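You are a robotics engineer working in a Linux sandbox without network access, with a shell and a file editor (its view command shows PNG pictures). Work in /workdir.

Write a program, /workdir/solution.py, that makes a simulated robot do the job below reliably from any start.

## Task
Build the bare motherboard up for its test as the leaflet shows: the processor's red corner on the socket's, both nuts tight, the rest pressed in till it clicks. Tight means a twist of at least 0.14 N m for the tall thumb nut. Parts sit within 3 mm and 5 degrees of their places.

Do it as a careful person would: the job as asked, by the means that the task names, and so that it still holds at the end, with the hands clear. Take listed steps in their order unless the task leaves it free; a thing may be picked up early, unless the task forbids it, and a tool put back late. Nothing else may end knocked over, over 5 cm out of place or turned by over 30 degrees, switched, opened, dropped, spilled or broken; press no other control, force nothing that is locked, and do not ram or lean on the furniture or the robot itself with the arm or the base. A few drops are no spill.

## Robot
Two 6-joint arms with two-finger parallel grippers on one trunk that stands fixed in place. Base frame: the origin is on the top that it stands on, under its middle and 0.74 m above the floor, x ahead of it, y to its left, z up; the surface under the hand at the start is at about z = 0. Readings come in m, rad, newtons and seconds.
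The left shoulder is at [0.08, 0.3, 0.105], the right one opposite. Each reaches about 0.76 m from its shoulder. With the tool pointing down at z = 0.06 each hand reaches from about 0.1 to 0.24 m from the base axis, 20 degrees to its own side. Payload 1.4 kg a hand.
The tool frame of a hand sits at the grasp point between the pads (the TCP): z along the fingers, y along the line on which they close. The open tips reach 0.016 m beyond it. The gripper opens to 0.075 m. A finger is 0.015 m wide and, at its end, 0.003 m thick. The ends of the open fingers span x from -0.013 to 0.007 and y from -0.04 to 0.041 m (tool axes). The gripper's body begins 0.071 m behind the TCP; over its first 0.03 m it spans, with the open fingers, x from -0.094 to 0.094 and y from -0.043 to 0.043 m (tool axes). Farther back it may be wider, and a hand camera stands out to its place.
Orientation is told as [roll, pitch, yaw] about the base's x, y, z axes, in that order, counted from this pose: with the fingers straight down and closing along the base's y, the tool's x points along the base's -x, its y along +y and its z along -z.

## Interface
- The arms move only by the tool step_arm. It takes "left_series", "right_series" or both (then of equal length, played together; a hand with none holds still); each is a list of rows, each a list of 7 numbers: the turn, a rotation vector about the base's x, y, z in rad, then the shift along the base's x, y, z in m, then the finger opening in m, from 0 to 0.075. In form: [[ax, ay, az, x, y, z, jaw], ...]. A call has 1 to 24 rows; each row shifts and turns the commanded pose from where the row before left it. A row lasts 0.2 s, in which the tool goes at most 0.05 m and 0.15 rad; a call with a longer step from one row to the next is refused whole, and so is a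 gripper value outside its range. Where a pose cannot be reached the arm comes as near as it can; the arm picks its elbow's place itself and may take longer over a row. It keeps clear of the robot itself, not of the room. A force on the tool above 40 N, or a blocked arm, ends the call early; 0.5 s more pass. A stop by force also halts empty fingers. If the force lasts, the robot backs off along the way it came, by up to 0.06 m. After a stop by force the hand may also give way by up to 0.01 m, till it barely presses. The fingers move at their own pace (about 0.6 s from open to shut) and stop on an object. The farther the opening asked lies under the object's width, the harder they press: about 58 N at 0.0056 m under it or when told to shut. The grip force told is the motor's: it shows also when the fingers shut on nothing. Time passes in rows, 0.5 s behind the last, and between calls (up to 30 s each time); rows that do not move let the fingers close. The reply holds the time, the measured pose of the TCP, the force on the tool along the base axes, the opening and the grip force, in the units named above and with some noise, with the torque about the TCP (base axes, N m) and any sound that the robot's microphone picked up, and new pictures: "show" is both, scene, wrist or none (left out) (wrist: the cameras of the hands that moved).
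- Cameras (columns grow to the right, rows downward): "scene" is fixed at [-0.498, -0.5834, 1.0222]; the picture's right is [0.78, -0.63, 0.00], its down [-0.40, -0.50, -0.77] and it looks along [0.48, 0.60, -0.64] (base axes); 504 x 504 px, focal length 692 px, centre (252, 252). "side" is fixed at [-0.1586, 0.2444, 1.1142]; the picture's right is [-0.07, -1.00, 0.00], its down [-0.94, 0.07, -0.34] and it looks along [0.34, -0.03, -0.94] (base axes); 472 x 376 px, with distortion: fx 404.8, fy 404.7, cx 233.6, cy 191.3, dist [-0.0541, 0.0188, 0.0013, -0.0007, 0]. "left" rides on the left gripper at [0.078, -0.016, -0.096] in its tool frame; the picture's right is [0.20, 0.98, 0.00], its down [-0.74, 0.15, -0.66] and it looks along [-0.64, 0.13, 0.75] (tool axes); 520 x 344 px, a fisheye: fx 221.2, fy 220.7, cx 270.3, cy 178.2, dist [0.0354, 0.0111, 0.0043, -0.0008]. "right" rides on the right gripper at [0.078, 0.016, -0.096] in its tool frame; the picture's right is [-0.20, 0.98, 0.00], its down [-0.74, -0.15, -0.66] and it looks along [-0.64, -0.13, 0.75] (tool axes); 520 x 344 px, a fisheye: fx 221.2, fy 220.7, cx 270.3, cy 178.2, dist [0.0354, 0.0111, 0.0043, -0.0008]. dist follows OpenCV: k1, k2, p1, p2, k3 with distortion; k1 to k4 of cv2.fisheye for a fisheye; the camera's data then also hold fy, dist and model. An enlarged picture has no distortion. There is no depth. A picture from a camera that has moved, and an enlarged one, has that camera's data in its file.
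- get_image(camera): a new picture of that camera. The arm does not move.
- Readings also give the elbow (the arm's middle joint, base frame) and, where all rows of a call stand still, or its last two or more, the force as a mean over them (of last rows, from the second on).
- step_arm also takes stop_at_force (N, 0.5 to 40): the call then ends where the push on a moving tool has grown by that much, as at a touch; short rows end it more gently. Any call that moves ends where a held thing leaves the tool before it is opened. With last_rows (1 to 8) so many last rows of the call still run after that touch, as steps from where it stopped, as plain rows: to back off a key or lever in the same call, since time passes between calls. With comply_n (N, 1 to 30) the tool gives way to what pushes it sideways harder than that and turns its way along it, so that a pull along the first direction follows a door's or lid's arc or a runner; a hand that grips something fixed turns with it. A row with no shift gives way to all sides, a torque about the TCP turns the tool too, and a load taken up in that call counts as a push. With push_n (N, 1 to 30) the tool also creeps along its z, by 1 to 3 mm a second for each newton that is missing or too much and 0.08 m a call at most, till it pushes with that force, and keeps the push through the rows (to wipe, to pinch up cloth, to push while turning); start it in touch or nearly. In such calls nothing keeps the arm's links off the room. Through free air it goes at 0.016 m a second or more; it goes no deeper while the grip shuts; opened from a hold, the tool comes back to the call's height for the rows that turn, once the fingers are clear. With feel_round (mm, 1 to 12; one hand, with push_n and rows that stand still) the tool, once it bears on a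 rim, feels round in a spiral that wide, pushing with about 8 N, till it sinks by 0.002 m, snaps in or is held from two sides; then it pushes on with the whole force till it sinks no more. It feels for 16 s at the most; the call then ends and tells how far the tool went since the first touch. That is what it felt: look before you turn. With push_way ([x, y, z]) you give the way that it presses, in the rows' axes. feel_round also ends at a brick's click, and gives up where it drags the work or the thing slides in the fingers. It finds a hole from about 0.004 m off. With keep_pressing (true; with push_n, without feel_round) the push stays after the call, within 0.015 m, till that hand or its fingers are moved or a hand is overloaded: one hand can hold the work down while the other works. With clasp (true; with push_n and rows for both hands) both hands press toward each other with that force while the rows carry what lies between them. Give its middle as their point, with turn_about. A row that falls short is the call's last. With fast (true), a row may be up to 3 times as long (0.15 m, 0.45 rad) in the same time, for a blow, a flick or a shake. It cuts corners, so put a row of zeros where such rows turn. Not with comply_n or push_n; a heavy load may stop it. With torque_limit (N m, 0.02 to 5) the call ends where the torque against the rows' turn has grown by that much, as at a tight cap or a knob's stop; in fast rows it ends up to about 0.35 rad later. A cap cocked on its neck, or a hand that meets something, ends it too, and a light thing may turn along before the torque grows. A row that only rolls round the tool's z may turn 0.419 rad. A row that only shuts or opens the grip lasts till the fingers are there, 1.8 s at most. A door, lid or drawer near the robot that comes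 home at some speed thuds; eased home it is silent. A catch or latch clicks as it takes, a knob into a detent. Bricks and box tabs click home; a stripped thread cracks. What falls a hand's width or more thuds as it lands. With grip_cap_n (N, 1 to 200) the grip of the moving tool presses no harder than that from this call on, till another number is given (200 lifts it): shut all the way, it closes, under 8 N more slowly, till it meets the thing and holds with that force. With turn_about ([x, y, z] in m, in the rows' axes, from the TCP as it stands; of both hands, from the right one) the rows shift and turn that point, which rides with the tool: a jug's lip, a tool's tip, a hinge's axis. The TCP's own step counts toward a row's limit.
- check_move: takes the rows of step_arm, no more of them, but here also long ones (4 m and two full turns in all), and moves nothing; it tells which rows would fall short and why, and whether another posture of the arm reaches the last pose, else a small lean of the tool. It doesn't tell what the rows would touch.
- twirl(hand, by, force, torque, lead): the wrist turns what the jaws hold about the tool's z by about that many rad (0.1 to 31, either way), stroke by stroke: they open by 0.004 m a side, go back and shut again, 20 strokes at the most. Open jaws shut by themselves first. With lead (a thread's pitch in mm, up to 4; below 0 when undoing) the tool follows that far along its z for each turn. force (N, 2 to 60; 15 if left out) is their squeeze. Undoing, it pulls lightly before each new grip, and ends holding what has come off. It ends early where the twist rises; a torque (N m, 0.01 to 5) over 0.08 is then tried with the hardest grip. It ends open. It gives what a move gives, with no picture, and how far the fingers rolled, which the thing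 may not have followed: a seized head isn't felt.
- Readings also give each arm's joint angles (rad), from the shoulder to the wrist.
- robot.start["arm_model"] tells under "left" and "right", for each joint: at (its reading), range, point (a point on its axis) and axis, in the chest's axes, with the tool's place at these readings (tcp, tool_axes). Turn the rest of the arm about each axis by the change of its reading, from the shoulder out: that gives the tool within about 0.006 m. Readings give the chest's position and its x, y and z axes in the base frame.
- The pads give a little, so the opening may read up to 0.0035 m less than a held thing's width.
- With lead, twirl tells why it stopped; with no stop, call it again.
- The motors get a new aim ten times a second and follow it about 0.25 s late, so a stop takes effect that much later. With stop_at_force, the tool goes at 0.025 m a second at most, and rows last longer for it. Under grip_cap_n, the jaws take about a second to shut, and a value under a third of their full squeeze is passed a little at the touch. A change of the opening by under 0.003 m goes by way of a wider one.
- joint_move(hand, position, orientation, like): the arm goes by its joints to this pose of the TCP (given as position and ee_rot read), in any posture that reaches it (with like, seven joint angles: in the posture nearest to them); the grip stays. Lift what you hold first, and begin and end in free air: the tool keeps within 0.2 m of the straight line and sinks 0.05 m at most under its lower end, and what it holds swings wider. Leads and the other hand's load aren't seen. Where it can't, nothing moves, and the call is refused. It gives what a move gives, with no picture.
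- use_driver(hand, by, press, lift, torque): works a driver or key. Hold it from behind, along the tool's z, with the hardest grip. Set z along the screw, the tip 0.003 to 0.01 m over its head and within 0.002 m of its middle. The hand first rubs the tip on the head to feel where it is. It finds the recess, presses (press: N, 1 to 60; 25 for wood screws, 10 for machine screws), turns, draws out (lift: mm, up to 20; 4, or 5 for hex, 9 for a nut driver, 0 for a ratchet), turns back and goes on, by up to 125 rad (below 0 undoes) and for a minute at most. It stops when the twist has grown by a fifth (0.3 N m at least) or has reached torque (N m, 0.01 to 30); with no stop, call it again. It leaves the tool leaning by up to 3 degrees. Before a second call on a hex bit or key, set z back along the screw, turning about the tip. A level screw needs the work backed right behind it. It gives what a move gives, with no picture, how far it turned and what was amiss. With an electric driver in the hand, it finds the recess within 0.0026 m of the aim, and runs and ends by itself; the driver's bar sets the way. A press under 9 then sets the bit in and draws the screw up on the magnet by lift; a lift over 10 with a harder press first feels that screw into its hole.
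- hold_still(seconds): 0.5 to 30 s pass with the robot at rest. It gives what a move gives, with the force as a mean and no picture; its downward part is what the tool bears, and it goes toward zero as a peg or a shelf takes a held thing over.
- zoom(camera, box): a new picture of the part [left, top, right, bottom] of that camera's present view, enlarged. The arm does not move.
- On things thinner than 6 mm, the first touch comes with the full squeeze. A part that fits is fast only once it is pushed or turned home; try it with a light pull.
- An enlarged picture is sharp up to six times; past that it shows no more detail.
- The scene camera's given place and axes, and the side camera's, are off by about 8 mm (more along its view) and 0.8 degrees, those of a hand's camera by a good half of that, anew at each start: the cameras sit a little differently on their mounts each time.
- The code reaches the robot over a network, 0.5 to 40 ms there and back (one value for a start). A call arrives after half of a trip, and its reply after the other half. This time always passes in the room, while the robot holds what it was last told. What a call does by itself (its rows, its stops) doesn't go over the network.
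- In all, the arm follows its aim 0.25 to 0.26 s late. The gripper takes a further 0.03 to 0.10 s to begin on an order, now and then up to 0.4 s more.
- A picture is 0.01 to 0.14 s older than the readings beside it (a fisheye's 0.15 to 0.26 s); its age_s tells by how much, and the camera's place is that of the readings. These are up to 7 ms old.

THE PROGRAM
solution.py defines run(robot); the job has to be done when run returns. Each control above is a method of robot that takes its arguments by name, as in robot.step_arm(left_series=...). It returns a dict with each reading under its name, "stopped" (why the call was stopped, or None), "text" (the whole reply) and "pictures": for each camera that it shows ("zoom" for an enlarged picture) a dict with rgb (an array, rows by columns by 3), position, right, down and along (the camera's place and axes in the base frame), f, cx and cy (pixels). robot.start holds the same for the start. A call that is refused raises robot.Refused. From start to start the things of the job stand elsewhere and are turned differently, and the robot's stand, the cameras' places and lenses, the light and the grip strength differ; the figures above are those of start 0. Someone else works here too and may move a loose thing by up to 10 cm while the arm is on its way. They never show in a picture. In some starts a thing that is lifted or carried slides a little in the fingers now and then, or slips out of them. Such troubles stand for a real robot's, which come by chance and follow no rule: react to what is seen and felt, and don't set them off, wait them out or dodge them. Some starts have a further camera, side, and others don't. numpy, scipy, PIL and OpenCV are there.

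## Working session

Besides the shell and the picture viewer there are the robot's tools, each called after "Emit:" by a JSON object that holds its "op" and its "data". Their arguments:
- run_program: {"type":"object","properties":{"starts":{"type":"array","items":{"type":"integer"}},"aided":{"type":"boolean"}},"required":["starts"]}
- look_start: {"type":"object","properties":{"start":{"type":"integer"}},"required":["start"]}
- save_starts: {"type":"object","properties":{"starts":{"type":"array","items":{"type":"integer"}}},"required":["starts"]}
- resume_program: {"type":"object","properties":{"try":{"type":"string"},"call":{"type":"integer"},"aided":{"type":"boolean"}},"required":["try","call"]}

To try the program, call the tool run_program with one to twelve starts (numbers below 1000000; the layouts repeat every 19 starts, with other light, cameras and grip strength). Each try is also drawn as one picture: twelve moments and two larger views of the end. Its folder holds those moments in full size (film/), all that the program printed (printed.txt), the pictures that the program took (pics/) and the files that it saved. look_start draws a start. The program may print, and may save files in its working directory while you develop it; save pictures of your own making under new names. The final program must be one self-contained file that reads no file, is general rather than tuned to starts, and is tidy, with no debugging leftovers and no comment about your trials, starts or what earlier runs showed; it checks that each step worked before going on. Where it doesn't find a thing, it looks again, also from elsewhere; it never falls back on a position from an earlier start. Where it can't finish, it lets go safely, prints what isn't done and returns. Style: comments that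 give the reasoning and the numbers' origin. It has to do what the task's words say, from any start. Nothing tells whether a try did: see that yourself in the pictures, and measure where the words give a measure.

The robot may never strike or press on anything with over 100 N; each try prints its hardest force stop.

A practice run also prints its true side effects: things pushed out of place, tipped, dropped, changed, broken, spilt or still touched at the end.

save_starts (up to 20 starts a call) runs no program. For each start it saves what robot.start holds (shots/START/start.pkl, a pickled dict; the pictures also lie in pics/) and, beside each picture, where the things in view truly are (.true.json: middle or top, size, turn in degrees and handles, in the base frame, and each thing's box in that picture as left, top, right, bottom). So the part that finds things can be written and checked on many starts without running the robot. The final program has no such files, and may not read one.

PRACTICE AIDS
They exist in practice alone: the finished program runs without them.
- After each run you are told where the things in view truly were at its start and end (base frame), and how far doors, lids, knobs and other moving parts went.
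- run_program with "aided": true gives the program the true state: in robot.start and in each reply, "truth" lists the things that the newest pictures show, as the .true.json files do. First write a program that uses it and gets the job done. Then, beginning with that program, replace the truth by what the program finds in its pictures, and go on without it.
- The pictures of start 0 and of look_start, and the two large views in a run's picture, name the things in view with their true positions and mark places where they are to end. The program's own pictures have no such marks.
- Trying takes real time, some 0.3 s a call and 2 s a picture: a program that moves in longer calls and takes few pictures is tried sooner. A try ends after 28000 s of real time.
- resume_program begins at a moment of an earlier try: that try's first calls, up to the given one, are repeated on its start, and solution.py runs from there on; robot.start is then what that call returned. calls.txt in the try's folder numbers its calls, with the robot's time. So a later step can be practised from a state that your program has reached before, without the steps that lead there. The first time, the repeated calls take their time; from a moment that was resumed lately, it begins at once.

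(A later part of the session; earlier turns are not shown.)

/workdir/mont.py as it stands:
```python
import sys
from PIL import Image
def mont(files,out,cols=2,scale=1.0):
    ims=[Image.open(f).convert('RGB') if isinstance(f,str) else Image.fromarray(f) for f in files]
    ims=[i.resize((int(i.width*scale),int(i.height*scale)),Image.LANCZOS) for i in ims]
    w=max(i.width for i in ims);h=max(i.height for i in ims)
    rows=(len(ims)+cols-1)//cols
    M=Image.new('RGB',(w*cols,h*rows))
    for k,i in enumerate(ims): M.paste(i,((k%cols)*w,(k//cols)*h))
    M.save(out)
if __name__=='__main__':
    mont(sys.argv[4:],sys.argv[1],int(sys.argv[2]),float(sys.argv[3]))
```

Emit:
{"op": "run_program", "data": {"starts": [0,1,2,3], "aided": true}}

```text
start 0: the program ran to its end; ended at 37 s after 29 calls; force stops 0; side effects: staff tee is still touched; picture: runs/003_start0/film.png
truly, at the start (base frame, m): test processor middle [0.215, 0.097, 0.027], turned -90.0 degrees; socket frame middle [0.283, 0.007, 0.023], turned -90.0 degrees; heat sink cooler middle [0.36, 0.007, 0.028], turned -90.0 degrees; tall thumb nut middle [0.139, 0.142, 0.019], turned 41.0 degrees; tall thumb nut middle [0.126, 0.092, 0.019], turned -109.0 degrees; clip-on fan middle [0.16, -0.03, 0.015], turned 94.0 degrees; silver memory stick middle [0.469, 0.03, 0.031], turned -90.0 degrees; silver memory stick middle [0.427, 0.03, 0.031], turned -90.0 degrees; graphics card middle [0.254, 0.637, 0.014], turned -90.0 degrees; network card middle [0.113, 0.446, 0.004], turned -22.0 degrees; square heat sink middle [0.324, 0.662, 0.009], turned 48.0 degrees; long heat sink middle [0.393, 0.668, 0.011], turned 114.0 degrees; boot stick middle [0.445, 0.447, 0.035], turned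 -90.0 degrees; buzzer middle [0.34, 0.641, 0.012], turned 65.0 degrees; start button plug middle [0.191, 0.272, 0.025], turned 15.0 degrees; test stand motherboard middle [0.33, 0.275, 0.034], turned -90.0 degrees
truly, at the end (base frame, m): test processor middle [0.215, 0.097, 0.027], turned -90.0 degrees; socket frame middle [0.283, 0.007, 0.023], turned -90.0 degrees; heat sink cooler middle [0.36, 0.007, 0.028], turned -90.0 degrees; tall thumb nut middle [0.139, 0.142, 0.019], turned 41.0 degrees; tall thumb nut middle [0.126, 0.092, 0.019], turned -109.0 degrees; clip-on fan middle [0.16, -0.03, 0.015], turned 94.0 degrees; silver memory stick middle [0.469, 0.03, 0.031], turned -90.0 degrees; silver memory stick middle [0.427, 0.03, 0.031], turned -90.0 degrees; graphics card middle [0.254, 0.637, 0.014], turned -90.0 degrees; network card middle [0.113, 0.446, 0.004], turned -22.0 degrees; square heat sink middle [0.324, 0.662, 0.009], turned 48.0 degrees; long heat sink middle [0.393, 0.668, 0.011], turned 114.0 degrees; boot stick middle [0.445, 0.447, 0.035], turned -90.0 degrees; buzzer middle [0.34, 0.641, 0.012], turned 65.0 degrees; start button plug middle [0.191, 0.272, 0.025], turned 15.0 degrees; test stand motherboard middle [0.33, 0.275, 0.034], turned -90.0 degrees
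at its end (1 is at the shoulder); short by 0.172 m and 0.0 rad; no clear posture reaches the last pose from here)', 'truth': [{'name': 'test processor', 'centre': [0.215, 0.097, 0.027], 'size': [0.038, 0.038, 0.006], 'yaw': -90.0, 'tilt': 0, 'foot_top_z': [0.024, 0.03]}, {'name': 'socket frame', 'centre': [0.283, 0.007, 0.023], 'size': [0.104, 0.052, 0.009], 'yaw': -90.0, 'tilt': 0, 'foot_top_z': [0.018, 0.027]}, {'name': 'heat sink cooler', 'centre': [0.36, 0.007, 0.028], 'size': [0.104, 0.054, 0.032], 'yaw': -90.0, 'tilt': 0, 'foot_top_z': [0.012, 0.044]}, {'name': 'tall thumb nut', 'centre': [0.139, 0.142, 0.019], 'size': [0.018, 0.018, 0.037], 'yaw': 41.0, 'tilt': 0, 'foot_top_z': [0.0, 0.037]}, {'name': 'tall thumb nut', 'centre': [0.126, 0.092, 0.019], 'size': [0.018, 0.018, 0.037], 'yaw': -109.0, 'tilt': 0, 'foot_top_z': [0.0, 0.037]}, {'name': 'clip-on fan', 'centre': [0.16, -0.03, 0.015], 'size': [0.05, 0.05, 0.015], 'yaw': 94.0, 'tilt': 17, 'foot_top_z': [0.0, 0.03]}, {'name': 'silver memory stick', 'centre': [0.469, 0.03, 0.031], 'size': [0.133, 0.006, 0.034], 'yaw': -90.0, 'tilt': 3, 'foot_top_z': [0.014, 0.048]}, {'name': 'silver memory stick', 'centre': [0.427, 0.03, 0.031], 'size': [0.133, 0.006, 0.034], 'yaw': -90.0, 'tilt': 3, 'foot_top_z': [0.014, 0.048]}, {'name': 'graphics card', 'centre': [0.254, 0.637, 0.014], 'size': [0.02, 0.133, 0.068], 'yaw': -90.0, 'tilt': 91, 'foot_top_z': [0.0, 0.027]}, {'name': 'network card', 'centre': [0.113, 0.446, 0.004], 'size': [0.016, 0.077, 0.056], 'yaw': -22.0, 'tilt': 90, 'foot_top_z': [-0.007, 0.016]}, {'name': 'square heat sink', 'centre': [0.324, 0.662, 0.009], 'size': [0.032, 0.032, 0.017], 'yaw': 48.0, 'tilt': 0, 'foot_top_z': [0.0, 0.017]}, {'name': 'long heat sink', 'centre': [0.393, 0.668, 0.011], 'size':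 [0.056, 0.014, 0.022], 'yaw': 114.0, 'tilt': 0, 'foot_top_z': [0.0, 0.022]}, {'name': 'boot stick', 'centre': [0.445, 0.447, 0.035], 'size': [0.017, 0.008, 0.044], 'yaw': -90.0, 'tilt': 0, 'foot_top_z': [0.013, 0.057]}, {'name': 'buzzer', 'centre': [0.34, 0.641, 0.012], 'size': [0.013, 0.013, 0.024], 'yaw': 65.0, 'tilt': 180, 'foot_top_z': [0.0, 0.024]}, {'name': 'start button plug', 'centre': [0.191, 0.272, 0.025], 'size': [0.015, 0.015, 0.026], 'yaw': 15.0, 'tilt': 0, 'foot_top_z': [0.012, 0.039]}, {'name': 'test stand motherboard', 'centre': [0.33, 0.275, 0.034], 'size': [0.24, 0.202, 0.044], 'yaw': -90.0, 'tilt': 0, 'foot_top_z': [0.012, 0.056]}], 'pictures': {}}
wall 1797986343.658144

start 1: the program ran to its end; ended at 37 s after 29 calls; force stops 0; side effects: none; picture: runs/003_start1/film.png
truly, at the start (base frame, m): test processor middle [0.215, -0.103, 0.027], turned -90.0 degrees; socket frame middle [0.283, -0.193, 0.023], turned -90.0 degrees; heat sink cooler middle [0.36, -0.193, 0.028], turned -90.0 degrees; tall thumb nut middle [0.15, 0.087, 0.019], turned -119.0 degrees; tall thumb nut middle [0.16, -0.157, 0.019], turned -167.0 degrees; clip-on fan middle [0.157, -0.269, 0.015], turned 171.0 degrees; silver memory stick middle [0.469, -0.17, 0.031], turned -90.0 degrees; silver memory stick middle [0.427, -0.17, 0.031], turned -90.0 degrees; graphics card middle [0.467, 0.116, 0.018], turned 89.0 degrees; network card middle [0.45, 0.409, 0.014], turned -90.0 degrees; square heat sink middle [0.326, 0.427, 0.015], turned 82.0 degrees; long heat sink middle [0.284, 0.363, 0.023], turned -17.0 degrees; boot stick middle [0.445, 0.247, 0.035], turned -90.0 degrees; buzzer middle [0.398, -0.083, 0.024], turned 163.0 degrees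; start button plug middle [0.115, 0.238, 0.013], turned 113.0 degrees; blue staff t-shirt middle [0.327, -0.415, 0.044], its own corners (two of the hem, then the upper outer ends) [[0.233, -0.423, 0.003], [0.337, -0.397, 0.002], [0.246, -0.544, 0.012], [0.258, -0.356, 0.001]], the middle of its top edge [0.437, -0.447, 0.005], 12% lying open
truly, at the end (base frame, m): test processor middle [0.215, -0.103, 0.027], turned -90.0 degrees; socket frame middle [0.283, -0.193, 0.023], turned -90.0 degrees; heat sink cooler middle [0.36, -0.193, 0.028], turned -90.0 degrees; tall thumb nut middle [0.15, 0.087, 0.019], turned -119.0 degrees; tall thumb nut middle [0.16, -0.157, 0.019], turned -167.0 degrees; clip-on fan middle [0.157, -0.269, 0.015], turned 171.0 degrees; silver memory stick middle [0.469, -0.17, 0.031], turned -90.0 degrees; silver memory stick middle [0.427, -0.17, 0.031], turned -90.0 degrees; graphics card middle [0.467, 0.116, 0.018], turned 89.0 degrees; network card middle [0.45, 0.409, 0.014], turned -90.0 degrees; square heat sink middle [0.326, 0.427, 0.015], turned 82.0 degrees; long heat sink middle [0.284, 0.363, 0.023], turned -17.0 degrees; boot stick middle [0.445, 0.247, 0.035], turned -90.0 degrees; buzzer middle [0.398, -0.083, 0.024], turned 163.0 degrees; start button plug middle [0.115, 0.238, 0.013], turned 113.0 degrees; blue staff t-shirt middle [0.327, -0.415, 0.044], its own corners (two of the hem, then the upper outer ends) [[0.233, -0.423, 0.003], [0.337, -0.397, 0.002], [0.246, -0.544, 0.012], [0.258, -0.356, 0.001]], the middle of its top edge [0.437, -0.447, 0.005], 12% lying open
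.006], 'yaw': -90.0, 'tilt': 0, 'foot_top_z': [0.024, 0.03]}, {'name': 'socket frame', 'centre': [0.283, -0.193, 0.023], 'size': [0.104, 0.052, 0.009], 'yaw': -90.0, 'tilt': 0, 'foot_top_z': [0.018, 0.027]}, {'name': 'heat sink cooler', 'centre': [0.36, -0.193, 0.028], 'size': [0.104, 0.054, 0.032], 'yaw': -90.0, 'tilt': 0, 'foot_top_z': [0.012, 0.044]}, {'name': 'tall thumb nut', 'centre': [0.15, 0.087, 0.019], 'size': [0.018, 0.018, 0.037], 'yaw': -119.0, 'tilt': 0, 'foot_top_z': [0.0, 0.037]}, {'name': 'tall thumb nut', 'centre': [0.16, -0.157, 0.019], 'size': [0.018, 0.018, 0.037], 'yaw': -167.0, 'tilt': 0, 'foot_top_z': [0.0, 0.037]}, {'name': 'clip-on fan', 'centre': [0.157, -0.269, 0.015], 'size': [0.05, 0.05, 0.015], 'yaw': 171.0, 'tilt': 16, 'foot_top_z': [0.0, 0.03]}, {'name': 'silver memory stick', 'centre': [0.469, -0.17, 0.031], 'size': [0.133, 0.006, 0.034], 'yaw': -90.0, 'tilt': 3, 'foot_top_z': [0.014, 0.048]}, {'name': 'silver memory stick', 'centre': [0.427, -0.17, 0.031], 'size': [0.133, 0.006, 0.034], 'yaw': -90.0, 'tilt': 3, 'foot_top_z': [0.014, 0.048]}, {'name': 'graphics card', 'centre': [0.467, 0.116, 0.018], 'size': [0.02, 0.133, 0.068], 'yaw': 89.0, 'tilt': 90, 'foot_top_z': [0.005, 0.032]}, {'name': 'network card', 'centre': [0.45, 0.409, 0.014], 'size': [0.016, 0.077, 0.056], 'yaw': -90.0, 'tilt': 95, 'foot_top_z': [0.0, 0.027]}, {'name': 'square heat sink', 'centre': [0.326, 0.427, 0.015], 'size': [0.032, 0.032, 0.017], 'yaw': 82.0, 'tilt': 27, 'foot_top_z': [0.0, 0.031]}, {'name': 'long heat sink', 'centre': [0.284, 0.363, 0.023], 'size': [0.056, 0.014, 0.022], 'yaw': -17.0, 'tilt': 0, 'foot_top_z': [0.012, 0.034]}, {'name': 'boot stick', 'centre': [0.445, 0.247, 0.035], 'size': [0.017, 0.008, 0.044], 'yaw': -90.0, 'tilt': 0, 'foot_top_z':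 [0.013, 0.057]}, {'name': 'buzzer', 'centre': [0.398, -0.083, 0.024], 'size': [0.013, 0.013, 0.024], 'yaw': 163.0, 'tilt': 0, 'foot_top_z': [0.012, 0.036]}, {'name': 'start button plug', 'centre': [0.115, 0.238, 0.013], 'size': [0.015, 0.015, 0.026], 'yaw': 113.0, 'tilt': 0, 'foot_top_z': [0.0, 0.027]}, {'name': 'blue staff t-shirt', 'centre': [0.327, -0.415, 0.044], 'corners': [[0.411, -0.516, 0.002], [0.39, -0.34, 0.061], [0.237, -0.345, 0.003], [0.262, -0.563, 0.007]], 'top_z': 0.144, 'own_corners': [[0.233, -0.423, 0.003], [0.337, -0.397, 0.002], [0.246, -0.544, 0.012], [0.258, -0.356, 0.001]], 'lies_open': 0.12, 'neck': [0.437, -0.447, 0.005]}], 'pictures': {}}
wall 1797986012.7142088

start 2: the program ran to its end; ended at 37 s after 29 calls; force stops 0; side effects: none; picture: runs/003_start2/film.png
truly, at the start (base frame, m): test processor middle [0.215, -0.103, 0.027], turned -90.0 degrees; socket frame middle [0.283, -0.193, 0.023], turned -90.0 degrees; heat sink cooler middle [0.36, -0.193, 0.028], turned -90.0 degrees; tall thumb nut middle [0.156, -0.225, 0.019], turned 145.0 degrees; tall thumb nut middle [0.092, 0.176, 0.007], turned 80.0 degrees; clip-on fan middle [0.148, -0.104, 0.014], turned -143.0 degrees; silver memory stick middle [0.469, -0.17, 0.031], turned -90.0 degrees; silver memory stick middle [0.427, -0.17, 0.031], turned -90.0 degrees; graphics card middle [0.398, 0.473, 0.01], turned -120.0 degrees; network card middle [0.465, 0.144, 0.017], turned -180.0 degrees; square heat sink middle [0.278, 0.316, 0.021], turned 0.0 degrees; long heat sink middle [0.182, 0.382, 0.023], turned 98.0 degrees; boot stick middle [0.445, 0.247, 0.035], turned -90.0 degrees; buzzer middle [0.167, 0.018, 0.012], turned 41.0 degrees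; start button plug middle [0.26, 0.407, 0.025], turned 94.0 degrees; blue staff t-shirt middle [0.327, -0.415, 0.044], its own corners (two of the hem, then the upper outer ends) [[0.233, -0.423, 0.003], [0.337, -0.397, 0.002], [0.246, -0.544, 0.012], [0.258, -0.356, 0.001]], the middle of its top edge [0.437, -0.447, 0.005], 12% lying open
truly, at the end (base frame, m): test processor middle [0.215, -0.103, 0.027], turned -90.0 degrees; socket frame middle [0.283, -0.193, 0.023], turned -90.0 degrees; heat sink cooler middle [0.36, -0.193, 0.028], turned -90.0 degrees; tall thumb nut middle [0.156, -0.225, 0.019], turned 145.0 degrees; tall thumb nut middle [0.092, 0.176, 0.007], turned 80.0 degrees; clip-on fan middle [0.148, -0.104, 0.014], turned -143.0 degrees; silver memory stick middle [0.469, -0.17, 0.031], turned -90.0 degrees; silver memory stick middle [0.427, -0.17, 0.031], turned -90.0 degrees; graphics card middle [0.398, 0.473, 0.01], turned -120.0 degrees; network card middle [0.465, 0.144, 0.017], turned -180.0 degrees; square heat sink middle [0.278, 0.316, 0.021], turned 0.0 degrees; long heat sink middle [0.182, 0.382, 0.023], turned 98.0 degrees; boot stick middle [0.445, 0.247, 0.035], turned -90.0 degrees; buzzer middle [0.167, 0.018, 0.012], turned 41.0 degrees; start button plug middle [0.26, 0.407, 0.025], turned 94.0 degrees; blue staff t-shirt middle [0.327, -0.415, 0.044], its own corners (two of the hem, then the upper outer ends) [[0.233, -0.423, 0.003], [0.337, -0.397, 0.002], [0.246, -0.544, 0.012], [0.258, -0.356, 0.001]], the middle of its top edge [0.437, -0.447, 0.005], 12% lying open
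06], 'yaw': -90.0, 'tilt': 0, 'foot_top_z': [0.024, 0.03]}, {'name': 'socket frame', 'centre': [0.283, -0.193, 0.023], 'size': [0.104, 0.052, 0.009], 'yaw': -90.0, 'tilt': 0, 'foot_top_z': [0.018, 0.027]}, {'name': 'heat sink cooler', 'centre': [0.36, -0.193, 0.028], 'size': [0.104, 0.054, 0.032], 'yaw': -90.0, 'tilt': 0, 'foot_top_z': [0.012, 0.044]}, {'name': 'tall thumb nut', 'centre': [0.156, -0.225, 0.019], 'size': [0.018, 0.018, 0.037], 'yaw': 145.0, 'tilt': 0, 'foot_top_z': [0.0, 0.037]}, {'name': 'tall thumb nut', 'centre': [0.092, 0.176, 0.007], 'size': [0.018, 0.018, 0.037], 'yaw': 80.0, 'tilt': 82, 'foot_top_z': [-0.007, 0.022]}, {'name': 'clip-on fan', 'centre': [0.148, -0.104, 0.014], 'size': [0.05, 0.05, 0.015], 'yaw': -143.0, 'tilt': 11, 'foot_top_z': [0.0, 0.028]}, {'name': 'silver memory stick', 'centre': [0.469, -0.17, 0.031], 'size': [0.133, 0.006, 0.034], 'yaw': -90.0, 'tilt': 3, 'foot_top_z': [0.014, 0.048]}, {'name': 'silver memory stick', 'centre': [0.427, -0.17, 0.031], 'size': [0.133, 0.006, 0.034], 'yaw': -90.0, 'tilt': 3, 'foot_top_z': [0.014, 0.048]}, {'name': 'graphics card', 'centre': [0.398, 0.473, 0.01], 'size': [0.02, 0.133, 0.068], 'yaw': -120.0, 'tilt': 90, 'foot_top_z': [0.0, 0.02]}, {'name': 'network card', 'centre': [0.465, 0.144, 0.017], 'size': [0.016, 0.077, 0.056], 'yaw': -180.0, 'tilt': 89, 'foot_top_z': [0.003, 0.031]}, {'name': 'square heat sink', 'centre': [0.278, 0.316, 0.021], 'size': [0.032, 0.032, 0.017], 'yaw': 0.0, 'tilt': 0, 'foot_top_z': [0.012, 0.029]}, {'name': 'long heat sink', 'centre': [0.182, 0.382, 0.023], 'size': [0.056, 0.014, 0.022], 'yaw': 98.0, 'tilt': 0, 'foot_top_z': [0.012, 0.034]}, {'name': 'boot stick', 'centre': [0.445, 0.247, 0.035], 'size': [0.017, 0.008, 0.044], 'yaw': -90.0, 'tilt': 0, 'foot_top_z':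 [0.013, 0.057]}, {'name': 'buzzer', 'centre': [0.167, 0.018, 0.012], 'size': [0.013, 0.013, 0.024], 'yaw': 41.0, 'tilt': 0, 'foot_top_z': [0.0, 0.024]}, {'name': 'start button plug', 'centre': [0.26, 0.407, 0.025], 'size': [0.015, 0.015, 0.026], 'yaw': 94.0, 'tilt': 0, 'foot_top_z': [0.012, 0.039]}, {'name': 'blue staff t-shirt', 'centre': [0.327, -0.415, 0.044], 'corners': [[0.411, -0.516, 0.002], [0.39, -0.34, 0.061], [0.237, -0.345, 0.003], [0.262, -0.563, 0.007]], 'top_z': 0.144, 'own_corners': [[0.233, -0.423, 0.003], [0.337, -0.397, 0.002], [0.246, -0.544, 0.012], [0.258, -0.356, 0.001]], 'lies_open': 0.12, 'neck': [0.437, -0.447, 0.005]}], 'pictures': {}}
wall 1797986012.7951117

start 3: the program ran to its end; ended at 38 s after 29 calls; force stops 0; side effects: none; picture: runs/003_start3/film.png
truly, at the start (base frame, m): test processor middle [0.215, -0.103, 0.027], turned -90.0 degrees; socket frame middle [0.283, -0.193, 0.023], turned -90.0 degrees; heat sink cooler middle [0.152, -0.198, 0.019], turned 109.0 degrees; tall thumb nut middle [0.17, 0.093, 0.019], turned -115.0 degrees; tall thumb nut middle [0.165, -0.004, 0.019], turned -145.0 degrees; clip-on fan middle [0.532, -0.189, 0.008], turned -134.0 degrees; silver memory stick middle [0.469, -0.17, 0.031], turned -90.0 degrees; silver memory stick middle [0.427, -0.17, 0.031], turned -90.0 degrees; graphics card middle [0.327, 0.462, 0.01], turned -54.0 degrees; network card middle [0.478, 0.094, 0.016], turned 90.0 degrees; square heat sink middle [0.155, 0.159, 0.016], turned -4.0 degrees; long heat sink middle [0.155, 0.221, 0.018], turned 171.0 degrees; boot stick middle [0.445, 0.247, 0.035], turned -90.0 degrees; buzzer middle [0.24, 0.333, 0.024], turned -102.0 degrees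; start button plug middle [0.37, 0.314, 0.025], turned 171.0 degrees; blue staff t-shirt middle [0.327, -0.415, 0.044], its own corners (two of the hem, then the upper outer ends) [[0.233, -0.423, 0.003], [0.337, -0.397, 0.002], [0.246, -0.544, 0.012], [0.258, -0.356, 0.001]], the middle of its top edge [0.437, -0.447, 0.005], 12% lying open
truly, at the end (base frame, m): test processor middle [0.215, -0.103, 0.027], turned -90.0 degrees; socket frame middle [0.283, -0.193, 0.023], turned -90.0 degrees; heat sink cooler middle [0.152, -0.198, 0.019], turned 109.0 degrees; tall thumb nut middle [0.17, 0.093, 0.019], turned -115.0 degrees; tall thumb nut middle [0.165, -0.004, 0.019], turned -145.0 degrees; clip-on fan middle [0.532, -0.189, 0.008], turned -134.0 degrees; silver memory stick middle [0.469, -0.17, 0.031], turned -90.0 degrees; silver memory stick middle [0.427, -0.17, 0.031], turned -90.0 degrees; graphics card middle [0.327, 0.462, 0.01], turned -54.0 degrees; network card middle [0.478, 0.094, 0.016], turned 90.0 degrees; square heat sink middle [0.155, 0.159, 0.016], turned -4.0 degrees; long heat sink middle [0.155, 0.221, 0.018], turned 171.0 degrees; boot stick middle [0.445, 0.247, 0.035], turned -90.0 degrees; buzzer middle [0.24, 0.333, 0.024], turned -102.0 degrees; start button plug middle [0.37, 0.314, 0.025], turned 171.0 degrees; blue staff t-shirt middle [0.327, -0.415, 0.044], its own corners (two of the hem, then the upper outer ends) [[0.233, -0.423, 0.003], [0.337, -0.397, 0.002], [0.246, -0.544, 0.012], [0.258, -0.356, 0.001]], the middle of its top edge [0.437, -0.447, 0.005], 12% lying open
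6], 'yaw': -90.0, 'tilt': 0, 'foot_top_z': [0.024, 0.03]}, {'name': 'socket frame', 'centre': [0.283, -0.193, 0.023], 'size': [0.104, 0.052, 0.009], 'yaw': -90.0, 'tilt': 0, 'foot_top_z': [0.018, 0.027]}, {'name': 'heat sink cooler', 'centre': [0.152, -0.198, 0.019], 'size': [0.104, 0.054, 0.032], 'yaw': 109.0, 'tilt': 10, 'foot_top_z': [-0.005, 0.044]}, {'name': 'tall thumb nut', 'centre': [0.17, 0.093, 0.019], 'size': [0.018, 0.018, 0.037], 'yaw': -115.0, 'tilt': 0, 'foot_top_z': [0.0, 0.037]}, {'name': 'tall thumb nut', 'centre': [0.165, -0.004, 0.019], 'size': [0.018, 0.018, 0.037], 'yaw': -145.0, 'tilt': 0, 'foot_top_z': [0.0, 0.037]}, {'name': 'clip-on fan', 'centre': [0.532, -0.189, 0.008], 'size': [0.05, 0.05, 0.015], 'yaw': -134.0, 'tilt': 0, 'foot_top_z': [0.0, 0.015]}, {'name': 'silver memory stick', 'centre': [0.469, -0.17, 0.031], 'size': [0.133, 0.006, 0.034], 'yaw': -90.0, 'tilt': 3, 'foot_top_z': [0.014, 0.048]}, {'name': 'silver memory stick', 'centre': [0.427, -0.17, 0.031], 'size': [0.133, 0.006, 0.034], 'yaw': -90.0, 'tilt': 3, 'foot_top_z': [0.014, 0.048]}, {'name': 'graphics card', 'centre': [0.327, 0.462, 0.01], 'size': [0.02, 0.133, 0.068], 'yaw': -54.0, 'tilt': 90, 'foot_top_z': [0.0, 0.02]}, {'name': 'network card', 'centre': [0.478, 0.094, 0.016], 'size': [0.016, 0.077, 0.056], 'yaw': 90.0, 'tilt': 90, 'foot_top_z': [0.005, 0.028]}, {'name': 'square heat sink', 'centre': [0.155, 0.159, 0.016], 'size': [0.032, 0.032, 0.017], 'yaw': -4.0, 'tilt': 90, 'foot_top_z': [0.0, 0.032]}, {'name': 'long heat sink', 'centre': [0.155, 0.221, 0.018], 'size': [0.056, 0.014, 0.022], 'yaw': 171.0, 'tilt': 15, 'foot_top_z': [0.0, 0.036]}, {'name': 'boot stick', 'centre': [0.445, 0.247, 0.035], 'size': [0.017, 0.008, 0.044], 'yaw': -90.0, 'tilt': 0, 'foot_top_z':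 [0.013, 0.057]}, {'name': 'buzzer', 'centre': [0.24, 0.333, 0.024], 'size': [0.013, 0.013, 0.024], 'yaw': -102.0, 'tilt': 0, 'foot_top_z': [0.012, 0.036]}, {'name': 'start button plug', 'centre': [0.37, 0.314, 0.025], 'size': [0.015, 0.015, 0.026], 'yaw': 171.0, 'tilt': 0, 'foot_top_z': [0.012, 0.039]}, {'name': 'blue staff t-shirt', 'centre': [0.327, -0.415, 0.044], 'corners': [[0.411, -0.516, 0.002], [0.39, -0.34, 0.061], [0.237, -0.345, 0.003], [0.262, -0.563, 0.007]], 'top_z': 0.144, 'own_corners': [[0.233, -0.423, 0.003], [0.337, -0.397, 0.002], [0.246, -0.544, 0.012], [0.258, -0.356, 0.001]], 'lies_open': 0.12, 'neck': [0.437, -0.447, 0.005]}], 'pictures': {}}
wall 1797986012.6544847
```

```bash
cd /workdir; ls runs; cat runs/*3_start0/printed.txt; grep -h '^wall' runs/*/printed.txt
```

```text
002_start0
003_start0
003_start1
003_start2
003_start3
wall 1797986020.4506967 2 /workdir/runs/003_start0 ['.link', 'solution.py', 'printed.txt', 'pics']
[{'name': 'test processor', 'centre': [0.215, 0.097, 0.027], 'size': [0.038, 0.038, 0.006], 'yaw': -90.0, 'tilt': 0, 'foot_top_z': [0.024, 0.03]}, {'name': 'socket frame', 'centre': [0.283, 0.007, 0.023], 'size': [0.104, 0.052, 0.009], 'yaw': -90.0, 'tilt': 0, 'foot_top_z': [0.018, 0.027]}]
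  wall 42.03 5.3 [0.3517, 0.2015, 0.1386] [-0.005, 0.021, 0.0] [1.0, -0.6, -0.4] 16
  wall 48.41 10.7 [0.3948, 0.2953, 0.1182] [-0.005, 0.027, 0.002] [-2.4, -0.3, -0.6] 16
  wall 47.16 16.0 [0.3511, 0.2015, 0.1385] [-0.004, 0.021, 0.0] [0.0, -0.3, -0.2] 16
  wall 48.75 21.3 [0.3948, 0.2949, 0.1177] [-0.005, 0.026, 0.002] [-1.9, -0.6, -0.9] 16
  wall 7.01 22.0 [0.3947, 0.2957, 0.118] [-0.005, 0.026, 0.002] [-1.1, 0.5, -0.4] 16
  wall 7.05 22.7 [0.3956, 0.295, 0.118] [-0.005, 0.026, 0.0] [-1.1, 0.1, -1.5] 16
  wall 6.78 23.4 [0.3957, 0.2945, 0.118] [-0.005, 0.024, 0.0] [-0.6, -0.3, -0.2] 16
  wall 6.69 24.2 [0.3966, 0.2944, 0.1179] [-0.005, 0.021, 0.0] [-0.5, 0.4, 0.8] 16
  wall 6.72 24.9 [0.3965, 0.2935, 0.1178] [-0.005, 0.021, 0.0] [-0.6, -0.4, 0.8] 16
  wall 6.84 25.6 [0.3965, 0.2921, 0.1179] [-0.005, 0.021, -0.002] [2.0, 0.9, 0.7] 16
  wall 6.91 26.3 [0.3962, 0.2913, 0.1183] [-0.005, 0.023, -0.002] [-6.1, 0.5, -2.8] 16
  wall 6.96 27.0 [0.3976, 0.2914, 0.1194] [-0.005, 0.018, -0.001] [-1.9, 0.3, -1.8] 16
  wall 6.64 27.8 [0.3978, 0.2913, 0.1194] [-0.005, 0.018, -0.001] [-0.6, 0.5, -1.4] 16
  wall 6.67 28.5 [0.3975, 0.291, 0.121] [-0.005, 0.018, -0.001] [-5.5, 0.3, -2.5] 16
  wall 6.30 29.2 [0.398, 0.291, 0.121] [-0.007, 0.014, -0.001] [-0.5, 0.2, -0.3] 16
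  wall 5.81 29.9 [0.397, 0.2917, 0.1218] [-0.005, 0.019, 0.002] [-4.2, -0.8, -3.2] 16
  wall 5.45 30.6 [0.3972, 0.2904, 0.1223] [-0.007, 0.017, -0.002] [4.7, 0.3, 0.4] 16
  wall 5.45 31.3 [0.3969, 0.2908, 0.1215] [-0.005, 0.017, 0.0] [1.6, -0.9, 0.3] 16
  wall 5.49 32.0 [0.396, 0.291, 0.1209] [-0.005, 0.021, 0.0] [2.5, 0.3, 1.6] 16
  wall 5.27 32.8 [0.3939, 0.2904, 0.1218] [-0.005, 0.024, 0.0] [2.6, 1.6, 0.0] 16
  wall 4.83 33.5 [0.3931, 0.2909, 0.1215] [-0.005, 0.023, 0.0] [2.9, -0.5, 0.7] 16
  wall 5.57 34.2 [0.3929, 0.2909, 0.1214] [-0.005, 0.024, 0.0] [1.6, 0.8, 0.5] 16
  wall 18.53 36.7 [0.3929, 0.2909, 0.1214] [-0.005, 0.024, 0.0] [1.8, -0.6, 0.5] 16
time_s: 36.7
left_position: [0.3929, 0.2909, 0.1214]
left_ee_rot: [-0.005, 0.024, 0.0]
left_force: [1.8, -0.6, 0.5]
left_mean force: [1.57, 0.05, 0.5]
left_torque: [-0.04, 0.03, -0.04]
left_opening: 0.075
left_grasp_force: 0.0
left_joint angles: [0.021, 0.435, 0.0, 1.312, 1.417, 1.564, 0.021]
left_elbow: [0.191, 0.2969, 0.345]
right_position: [0.3982, -0.2958, 0.1233]
right_ee_rot: [0.007, 0.021, 0.0]
right_force: [-0.6, 0.4, -0.4]
right_mean force: [-0.09, 0.31, 0.13]
right_torque: [0.0, -0.03, 0.01]
right_opening: 0.075
right_grasp_force: 0.1
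right_joint angles: [0.007, 0.454, 0.0, 1.278, 1.431, 1.564, 0.007]
right_elbow: [0.196, -0.2989, 0.342]
chest position: [-0.0, 0.0001, 0.105]
chest axes: [[1.0, 0.0, 0.0], [0.0, 1.0, 0.0], [0.0, 0.0, 1.0]]
  wall 1.83 None None None None 16
dict_keys(['stopped', 'text', 'taken', 'truth', 'pictures']) taken
  wall 1.14 None None None None 16
{'position': array([0.3173, 0.275 , 0.2199]), 'right': array([-2.029e-01,  9.792e-01, -8.000e-04]), 'down': array([0.7534, 0.1566, 0.6386]), 'along': array([ 0.6254,  0.129 , -0.7696]), 'f': 370.1, 'cx': 247.8, 'cy': 359.9, 'age_s': 0.201, 'rgb': (520, 520, 3)} 1.67 times; it has an f, cx and cy of its own
  wall 1.08 None None None None 16
{'position': array([0.3173, 0.275 , 0.2199]), 'right': array([-2.029e-01,  9.792e-01, -8.000e-04]), 'down': array([0.7534, 0.1566, 0.6386]), 'along': array([ 0.6254,  0.129 , -0.7696]), 'f': 121.2, 'cx': 259.8, 'cy': 259.8, 'age_s': 0.221, 'rgb': (520, 520, 3)} 0.55 times; it has an f, cx and cy of its own
  wall 0.87 None None None None 16
{'position': array([0.3173, 0.275 , 0.2199]), 'right': array([-2.029e-01,  9.792e-01, -8.000e-04]), 'down': array([0.7534, 0.1566, 0.6386]), 'along': array([ 0.6254,  0.129 , -0.7696]), 'f': 293.4, 'cx': 628.9, 'cy': 628.9, 'age_s': 0.231, 'rgb': (520, 520, 3)} 1.33 times; it has an f, cx and cy of its own
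  wall 0.66 None None None None 16
  wall 0.31 None None None None 16
{'stopped': None, 'text': 'left hand would fall short: row 1 (row 1: joint 4 at its end (1 is at the shoulder); short by 0.172 m and 0.0 rad; no clear posture reaches the last pose from here)', 'left hand would fall short': 'row 1 (row 1: joint 4 at its end (1 is at the shoulder); short by 0.172 m and 0.0 rad; no clear posture reaches the last pose from here)', 'truth': [{'name': 'test processor', 'centre': [0.215, 0.097, 0.027], 'size': [0.038, 0.038, 0.006], 'yaw': -90.0, 'tilt': 0, 'foot_top_z': [0.024, 0.03]}, {'name': 'socket frame', 'centre': [0.283, 0.007, 0.023], 'size': [0.104, 0.052, 0.009], 'yaw': -90.0, 'tilt': 0, 'foot_top_z': [0.018, 0.027]}, {'name': 'heat sink cooler', 'centre': [0.36, 0.007, 0.028], 'size': [0.104, 0.054, 0.032], 'yaw': -90.0, 'tilt': 0, 'foot_top_z': [0.012, 0.044]}, {'name': 'tall thumb nut', 'centre': [0.139, 0.142, 0.019], 'size': [0.018, 0.018, 0.037], 'yaw': 41.0, 'tilt': 0, 'foot_top_z': [0.0, 0.037]}, {'name': 'tall thumb nut', 'centre': [0.126, 0.092, 0.019], 'size': [0.018, 0.018, 0.037], 'yaw': -109.0, 'tilt': 0, 'foot_top_z': [0.0, 0.037]}, {'name': 'clip-on fan', 'centre': [0.16, -0.03, 0.015], 'size': [0.05, 0.05, 0.015], 'yaw': 94.0, 'tilt': 17, 'foot_top_z': [0.0, 0.03]}, {'name': 'silver memory stick', 'centre': [0.469, 0.03, 0.031], 'size': [0.133, 0.006, 0.034], 'yaw': -90.0, 'tilt': 3, 'foot_top_z': [0.014, 0.048]}, {'name': 'silver memory stick', 'centre': [0.427, 0.03, 0.031], 'size': [0.133, 0.006, 0.034], 'yaw': -90.0, 'tilt': 3, 'foot_top_z': [0.014, 0.048]}, {'name': 'graphics card', 'centre': [0.254, 0.637, 0.014], 'size': [0.02, 0.133, 0.068], 'yaw': -90.0, 'tilt': 91, 'foot_top_z': [0.0, 0.027]}, {'name': 'network card', 'centre': [0.113, 0.446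, 0.004], 'size': [0.016, 0.077, 0.056], 'yaw': -22.0, 'tilt': 90, 'foot_top_z': [-0.007, 0.016]}, {'name': 'square heat sink', 'centre': [0.324, 0.662, 0.009], 'size': [0.032, 0.032, 0.017], 'yaw': 48.0, 'tilt': 0, 'foot_top_z': [0.0, 0.017]}, {'name': 'long heat sink', 'centre': [0.393, 0.668, 0.011], 'size': [0.056, 0.014, 0.022], 'yaw': 114.0, 'tilt': 0, 'foot_top_z': [0.0, 0.022]}, {'name': 'boot stick', 'centre': [0.445, 0.447, 0.035], 'size': [0.017, 0.008, 0.044], 'yaw': -90.0, 'tilt': 0, 'foot_top_z': [0.013, 0.057]}, {'name': 'buzzer', 'centre': [0.34, 0.641, 0.012], 'size': [0.013, 0.013, 0.024], 'yaw': 65.0, 'tilt': 180, 'foot_top_z': [0.0, 0.024]}, {'name': 'start button plug', 'centre': [0.191, 0.272, 0.025], 'size': [0.015, 0.015, 0.026], 'yaw': 15.0, 'tilt': 0, 'foot_top_z': [0.012, 0.039]}, {'name': 'test stand motherboard', 'centre': [0.33, 0.275, 0.034], 'size': [0.24, 0.202, 0.044], 'yaw': -90.0, 'tilt': 0, 'foot_top_z': [0.012, 0.056]}], 'pictures': {}}
wall 1797986343.658144
wall 1797986020.4506967 2 /workdir/runs/003_start0 ['.link', 'solution.py', 'printed.txt', 'pics']
wall 1797986343.658144
wall 1797985971.9728177 2 /workdir/runs/003_start1 ['.link', 'solution.py', 'printed.txt', 'pics']
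wall 1797986012.7142088
wall 1797985972.1253507 2 /workdir/runs/003_start2 ['.link', 'solution.py', 'printed.txt', 'pics']
wall 1797986012.7951117
wall 1797985971.8300934 2 /workdir/runs/003_start3 ['.link', 'solution.py', 'printed.txt', 'pics']
wall 1797986012.6544847
```

```bash
mkdir -p /workdir/src /workdir/dev && cd /workdir && mv show_truth.py mont.py dev/
cat > src/a_geometry.py <<'E'
import itertools
import re

import cv2
import numpy as np
from scipy.spatial.transform import Rotation

MM = 1e-3
DEG = np.pi / 180
X, Y, Z = np.eye(3)


# ---------------------------------------------------------------------------------------------
# Geometry. A pose is a 4 x 4 matrix; most functions also take stacks of them.
# ---------------------------------------------------------------------------------------------

def norm(v):
    return np.linalg.norm(v, axis=-1)


def unit(v):
    v = np.asarray(v, float)
    return v / np.maximum(norm(v), 1e-12)[..., None]


def dot(a, b):
    return np.einsum('...i,...i->...', a, b)


def wrap(angle):
    return (angle + np.pi) % (2 * np.pi) - np.pi


def rot(vector):
    """Rotation matrices of rotation vectors."""
    vector = np.array(vector, float)
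    return Rotation.from_rotvec(vector.reshape(-1, 3)).as_matrix().reshape(vector.shape + (3,))


def rotvec(matrix):
    """Rotation vectors of rotation matrices or poses."""
    matrix = np.array(matrix[..., :3, :3])
    return Rotation.from_matrix(matrix.reshape(-1, 3, 3)).as_rotvec().reshape(matrix.shape[:-1])


def pose(place=(0, 0, 0), turn=np.eye(3)):
    place, turn = np.asarray(place, float), np.asarray(turn, float)
    out = np.zeros(np.broadcast_shapes(place.shape[:-1], turn.shape[:-2]) + (4, 4))
    out[..., :3, :3], out[..., :3, 3], out[..., 3, 3] = turn, place, 1
    return out


def turned(vector):
    return pose(turn=rot(vector))


def inv(frame):
    back = np.swapaxes(frame[..., :3, :3], -1, -2)
    return pose(-np.einsum('...ij,...j->...i', back, frame[..., :3, 3]), back)


def apply(frame, points):
    """Points (n x 3, or a single one) given in a frame, in the axes that the frame is given in."""
    points = np.asarray(points)
    if points.ndim == 1:
        return frame[..., :3, :3] @ points + frame[..., :3, 3]
    return points @ np.swapaxes(frame[..., :3, :3], -1, -2) + frame[..., None, :3, 3]


def shifted(frame, by):
    return pose(frame[..., :3, 3] + by, frame[..., :3, :3])


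def nudged(frame, step):
    """The pose turned about its own origin by step[:3] and shifted by step[3:], in outer axes."""
    step = np.asarray(step, float)
    return pose(frame[..., :3, 3] + step[..., 3:], rot(step[..., :3]) @ frame[..., :3, :3])


def step_between(start, end):
    """The step that nudges one pose into another: also the form of a row of step_arm."""
    turn = rotvec(end[..., :3, :3] @ np.swapaxes(start[..., :3, :3], -1, -2))
    return np.concatenate([turn, end[..., :3, 3] - start[..., :3, 3]], axis=-1)


def gap_between(a, b):
    """Distance and angle between poses."""
    step = step_between(a, b)
    return norm(step[..., 3:]), norm(step[..., :3])
E
cat > src/b_kinematics.py <<'E'
from a_geometry import *


# ---------------------------------------------------------------------------------------------
# Kinematics
# ---------------------------------------------------------------------------------------------

class Linkage:
    """One arm: a yaw joint, three pitch joints in an upright plane, a side swing and a roll.

    All lengths, signs and ranges are taken from the robot's own arm model. Postures are six
    angles with the same signs for both arms; zero swing means fingers in the arm's plane."""

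    JOINTS = [0, 1, 3, 4, 5, 6]  # the third of the seven reported joints does not move

    def __init__(self, model, chest):
        points = np.array(model['point'])[self.JOINTS] + chest
        axes = np.array(model['axis'])[self.JOINTS]
        tool = pose(np.array(model['tcp']) + chest, np.array(model['tool_axes']).T)
        wrist = points[4] + axes[4] * dot(points[5] - points[4], axes[4])
        self.foot = np.array([*points[0, :2], points[1, 2]])
        self.reach_out = norm(points[1] - self.foot)
        self.lengths = norm(np.diff([points[1], points[2], points[3], wrist], axis=0))
        self.wrist = apply(inv(tool), wrist) * [1, 0, 1]
        here = self.solve(tool)[0][0]
        self.signs = np.sign(dot(self.chain(here)[2], axes))
        self.zero = np.array(model['at'])[self.JOINTS] - self.signs * here
        ends = (np.array(model['range'])[self.JOINTS].T - self.zero) * self.signs
        self.low, self.high = ends.min(0), ends.max(0)

    def chain(self, q):
        """Tool pose, and a point on and the direction of each joint's axis."""
        q = np.asarray(q, float)
        out = np.stack([np.cos(q[..., 0]), np.sin(q[..., 0]), 0 * q[..., 0]], -1)
        side = np.cross(Z, out)
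        points = [self.foot + 0 * out, self.foot + self.reach_out * out]
        pitches = np.cumsum(q[..., 1:4], axis=-1)
        for k, length in enumerate(self.lengths):
            link = np.sin(pitches[..., k, None]) * out + np.cos(pitches[..., k, None]) * Z
            points.append(points[-1] + length * link)
        swing_axis = np.cross(side, link)
        swing, roll = q[..., 4, None], q[..., 5, None]
        z = np.cos(swing) * link - np.sin(swing) * side
        x = np.cos(roll) * swing_axis + np.sin(roll) * np.cross(z, swing_axis)
        turn = np.stack([x, np.cross(z, x), z], -1)
        tool = pose(points[-1] - turn @ self.wrist, turn)
        axes = [Z + 0 * out, side, side, side, swing_axis, z]
        return tool, np.stack(points + [points[-1]], -2), np.stack(axes, -2)

    def tool(self, q):
        return self.chain(q)[0]

    def solve(self, tool):
        """The two elbow-up postures (wrist either way round) of a tool pose, and which exist."""
        wrist = apply(tool, self.wrist) - self.foot
        yaw = np.arctan2(wrist[..., 1], wrist[..., 0])
        out = unit(wrist * [1, 1, 0])
        side = np.cross(Z, out)
        x, z = tool[..., :3, 0], tool[..., :3, 2]
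        upper, fore, last = self.lengths
        postures, exist = [], []
        for way in (1, -1):
            swing_axis = way * unit(np.cross(side, z))
            link = np.cross(swing_axis, side)
            span = wrist - last * link - self.reach_out * out
            cosine = (dot(span, span) - upper ** 2 - fore ** 2) / (2 * upper * fore)
            elbow = np.arccos(np.clip(cosine, -1, 1))
            shoulder = (np.arctan2(dot(span, out), span[..., 2])
                        - np.arctan2(fore * np.sin(elbow), upper + fore * np.cos(elbow)))
            pitch = wrap(np.arctan2(dot(link, out), link[..., 2]) - shoulder - elbow)
            swing = np.arctan2(-dot(z, side), dot(z, link))
            roll = np.arctan2(dot(x, np.cross(z, swing_axis)), dot(x, swing_axis))
            postures.append(np.stack([yaw, shoulder, elbow, pitch, swing, roll], -1))
            exist.append(np.abs(cosine) < 1)
        return np.array(postures), np.array(exist)

    def room(self, q):
        """How far the joint nearest to its end is from it."""
        return np.minimum(q - self.low, self.high - q).min(-1)

    def posture(self, tool):
        """The posture of a tool pose and its room, which is negative out of reach."""
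        postures, exist = self.solve(tool)
        return postures[0], np.where(exist[0], self.room(postures[0]), -1.0)

    def jacobian(self, q):
        """Tool step (turn, shift) for a unit turn of each joint, as columns."""
        tool, points, axes = self.chain(q)
        lever = tool[..., None, :3, 3] - points
        return np.swapaxes(np.concatenate([axes, np.cross(axes, lever)], -1), -1, -2)


def read_pose(reading, side):
    """The tool pose in a reply; its angles count from fingers down, closing along y."""
    turn = Rotation.from_euler('xyz', reading[side + '_ee_rot']).as_matrix()
    return pose(reading[side + '_position'], turn @ np.diag([-1.0, 1, -1]))
E
cat > dev/t_kin.py <<'E'
import sys,pickle; sys.path.insert(0,'/workdir/src')
from b_kinematics import *
np.set_printoptions(precision=4,suppress=True,linewidth=150)
for s in (0,10,14):
  d=pickle.load(open(f'/workdir/shots/{s}/start.pkl','rb'))
  for side in ('left','right'):
    L=Linkage(d['arm_model'][side],np.array(d['chest position']))
    print(side,L.foot,L.reach_out,L.lengths,L.wrist,L.signs,L.zero)
    if s==0: print(L.low,L.high)
    T=read_pose(d,side); q,room=L.posture(T); print('  ',q,room,gap_between(L.tool(q),T))
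E
python3 dev/t_kin.py
```

```text
left [0.06   0.3001 0.105 ] 0.020000999975001255 [0.2641 0.2523 0.074 ] [-0.044  -0.     -0.1663] [-1.  1.  1.  1. -1. -1.] [ 0.      0.0002  0.24   -0.24    1.5708  0.    ]
[-3.0194 -1.5361 -0.2051 -1.2959 -1.5359 -2.0595] [2.5831 2.0593 2.8143 1.7759 1.5359 2.0595]
   [-0.0077  0.4487  1.0698  1.6441  0.0052 -0.0077] 0.1318451512117096 (np.float64(5.721958498152797e-17), np.float64(1.3703356821200037e-16))
right [ 0.06   -0.2999  0.105 ] 0.020000999975001255 [0.2641 0.2522 0.074 ] [-0.044   0.     -0.1664] [1. 1. 1. 1. 1. 1.] [-0.0001 -0.0002  0.2406 -0.2404  1.5709 -0.0001]
[-2.583  -1.5357 -0.2056 -1.2955 -1.536  -2.0594] [3.0195 2.0597 2.8138 1.7763 1.5358 2.0596]
   [ 0.0071  0.4538  1.0366  1.6721 -0.0071  0.0071] 0.10410931652100741 (np.float64(1.7772239894833365e-16), np.float64(3.914397581346648e-16))
left [0.0599 0.3001 0.1048] 0.020041207548448767 [0.264  0.2522 0.0739] [-0.044   0.     -0.1664] [-1.  1.  1.  1. -1. -1.] [-0.0001  0.0002  0.2399 -0.2401  1.5707 -0.0001]
   [ 1.0856  0.3715  1.1801  1.5696 -0.0064  1.0806] 0.20642623793003478 (np.float64(1.7554167342883506e-16), np.float64(2.6513588058336373e-16))
right [ 0.0599 -0.2999  0.1048] 0.020000999975001255 [0.2641 0.2522 0.074 ] [-0.0441 -0.     -0.1662] [1. 1. 1. 1. 1. 1.] [-0.     -0.0001  0.2402 -0.2402  1.5708 -0.0001]
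   [ 0.007   0.4541  1.0342  1.6742 -0.0061  0.007 ] 0.10189125453873893 (np.float64(1.3877787807814457e-17), np.float64(1.2258536544739276e-16))
left [0.0598 0.3    0.1051] 0.02002623279601037 [0.2641 0.2522 0.0741] [-0.044   0.     -0.1663] [-1.  1.  1.  1. -1. -1.] [-0.0002 -0.      0.2401 -0.2402  1.5708 -0.    ]
   [ 0.9973  0.0344  1.601   1.4995 -0.0043  0.9973] 0.27656753232310094 (np.float64(2.7755575615628914e-17), np.float64(3.5806735817035477e-16))
right [ 0.0598 -0.3     0.1051] 0.020000999975001245 [0.264  0.2522 0.074 ] [-0.044  -0.     -0.1663] [1. 1. 1. 1. 1. 1.] [-0.0001 -0.0003  0.2405 -0.2402  1.5709  0.    ]
   [ 0.0076  0.4613  1.0402  1.6592 -0.012   0.0026] 0.11697844299465143 (np.float64(1.249000902703301e-16), np.float64(3.7880190652364245e-16))
```

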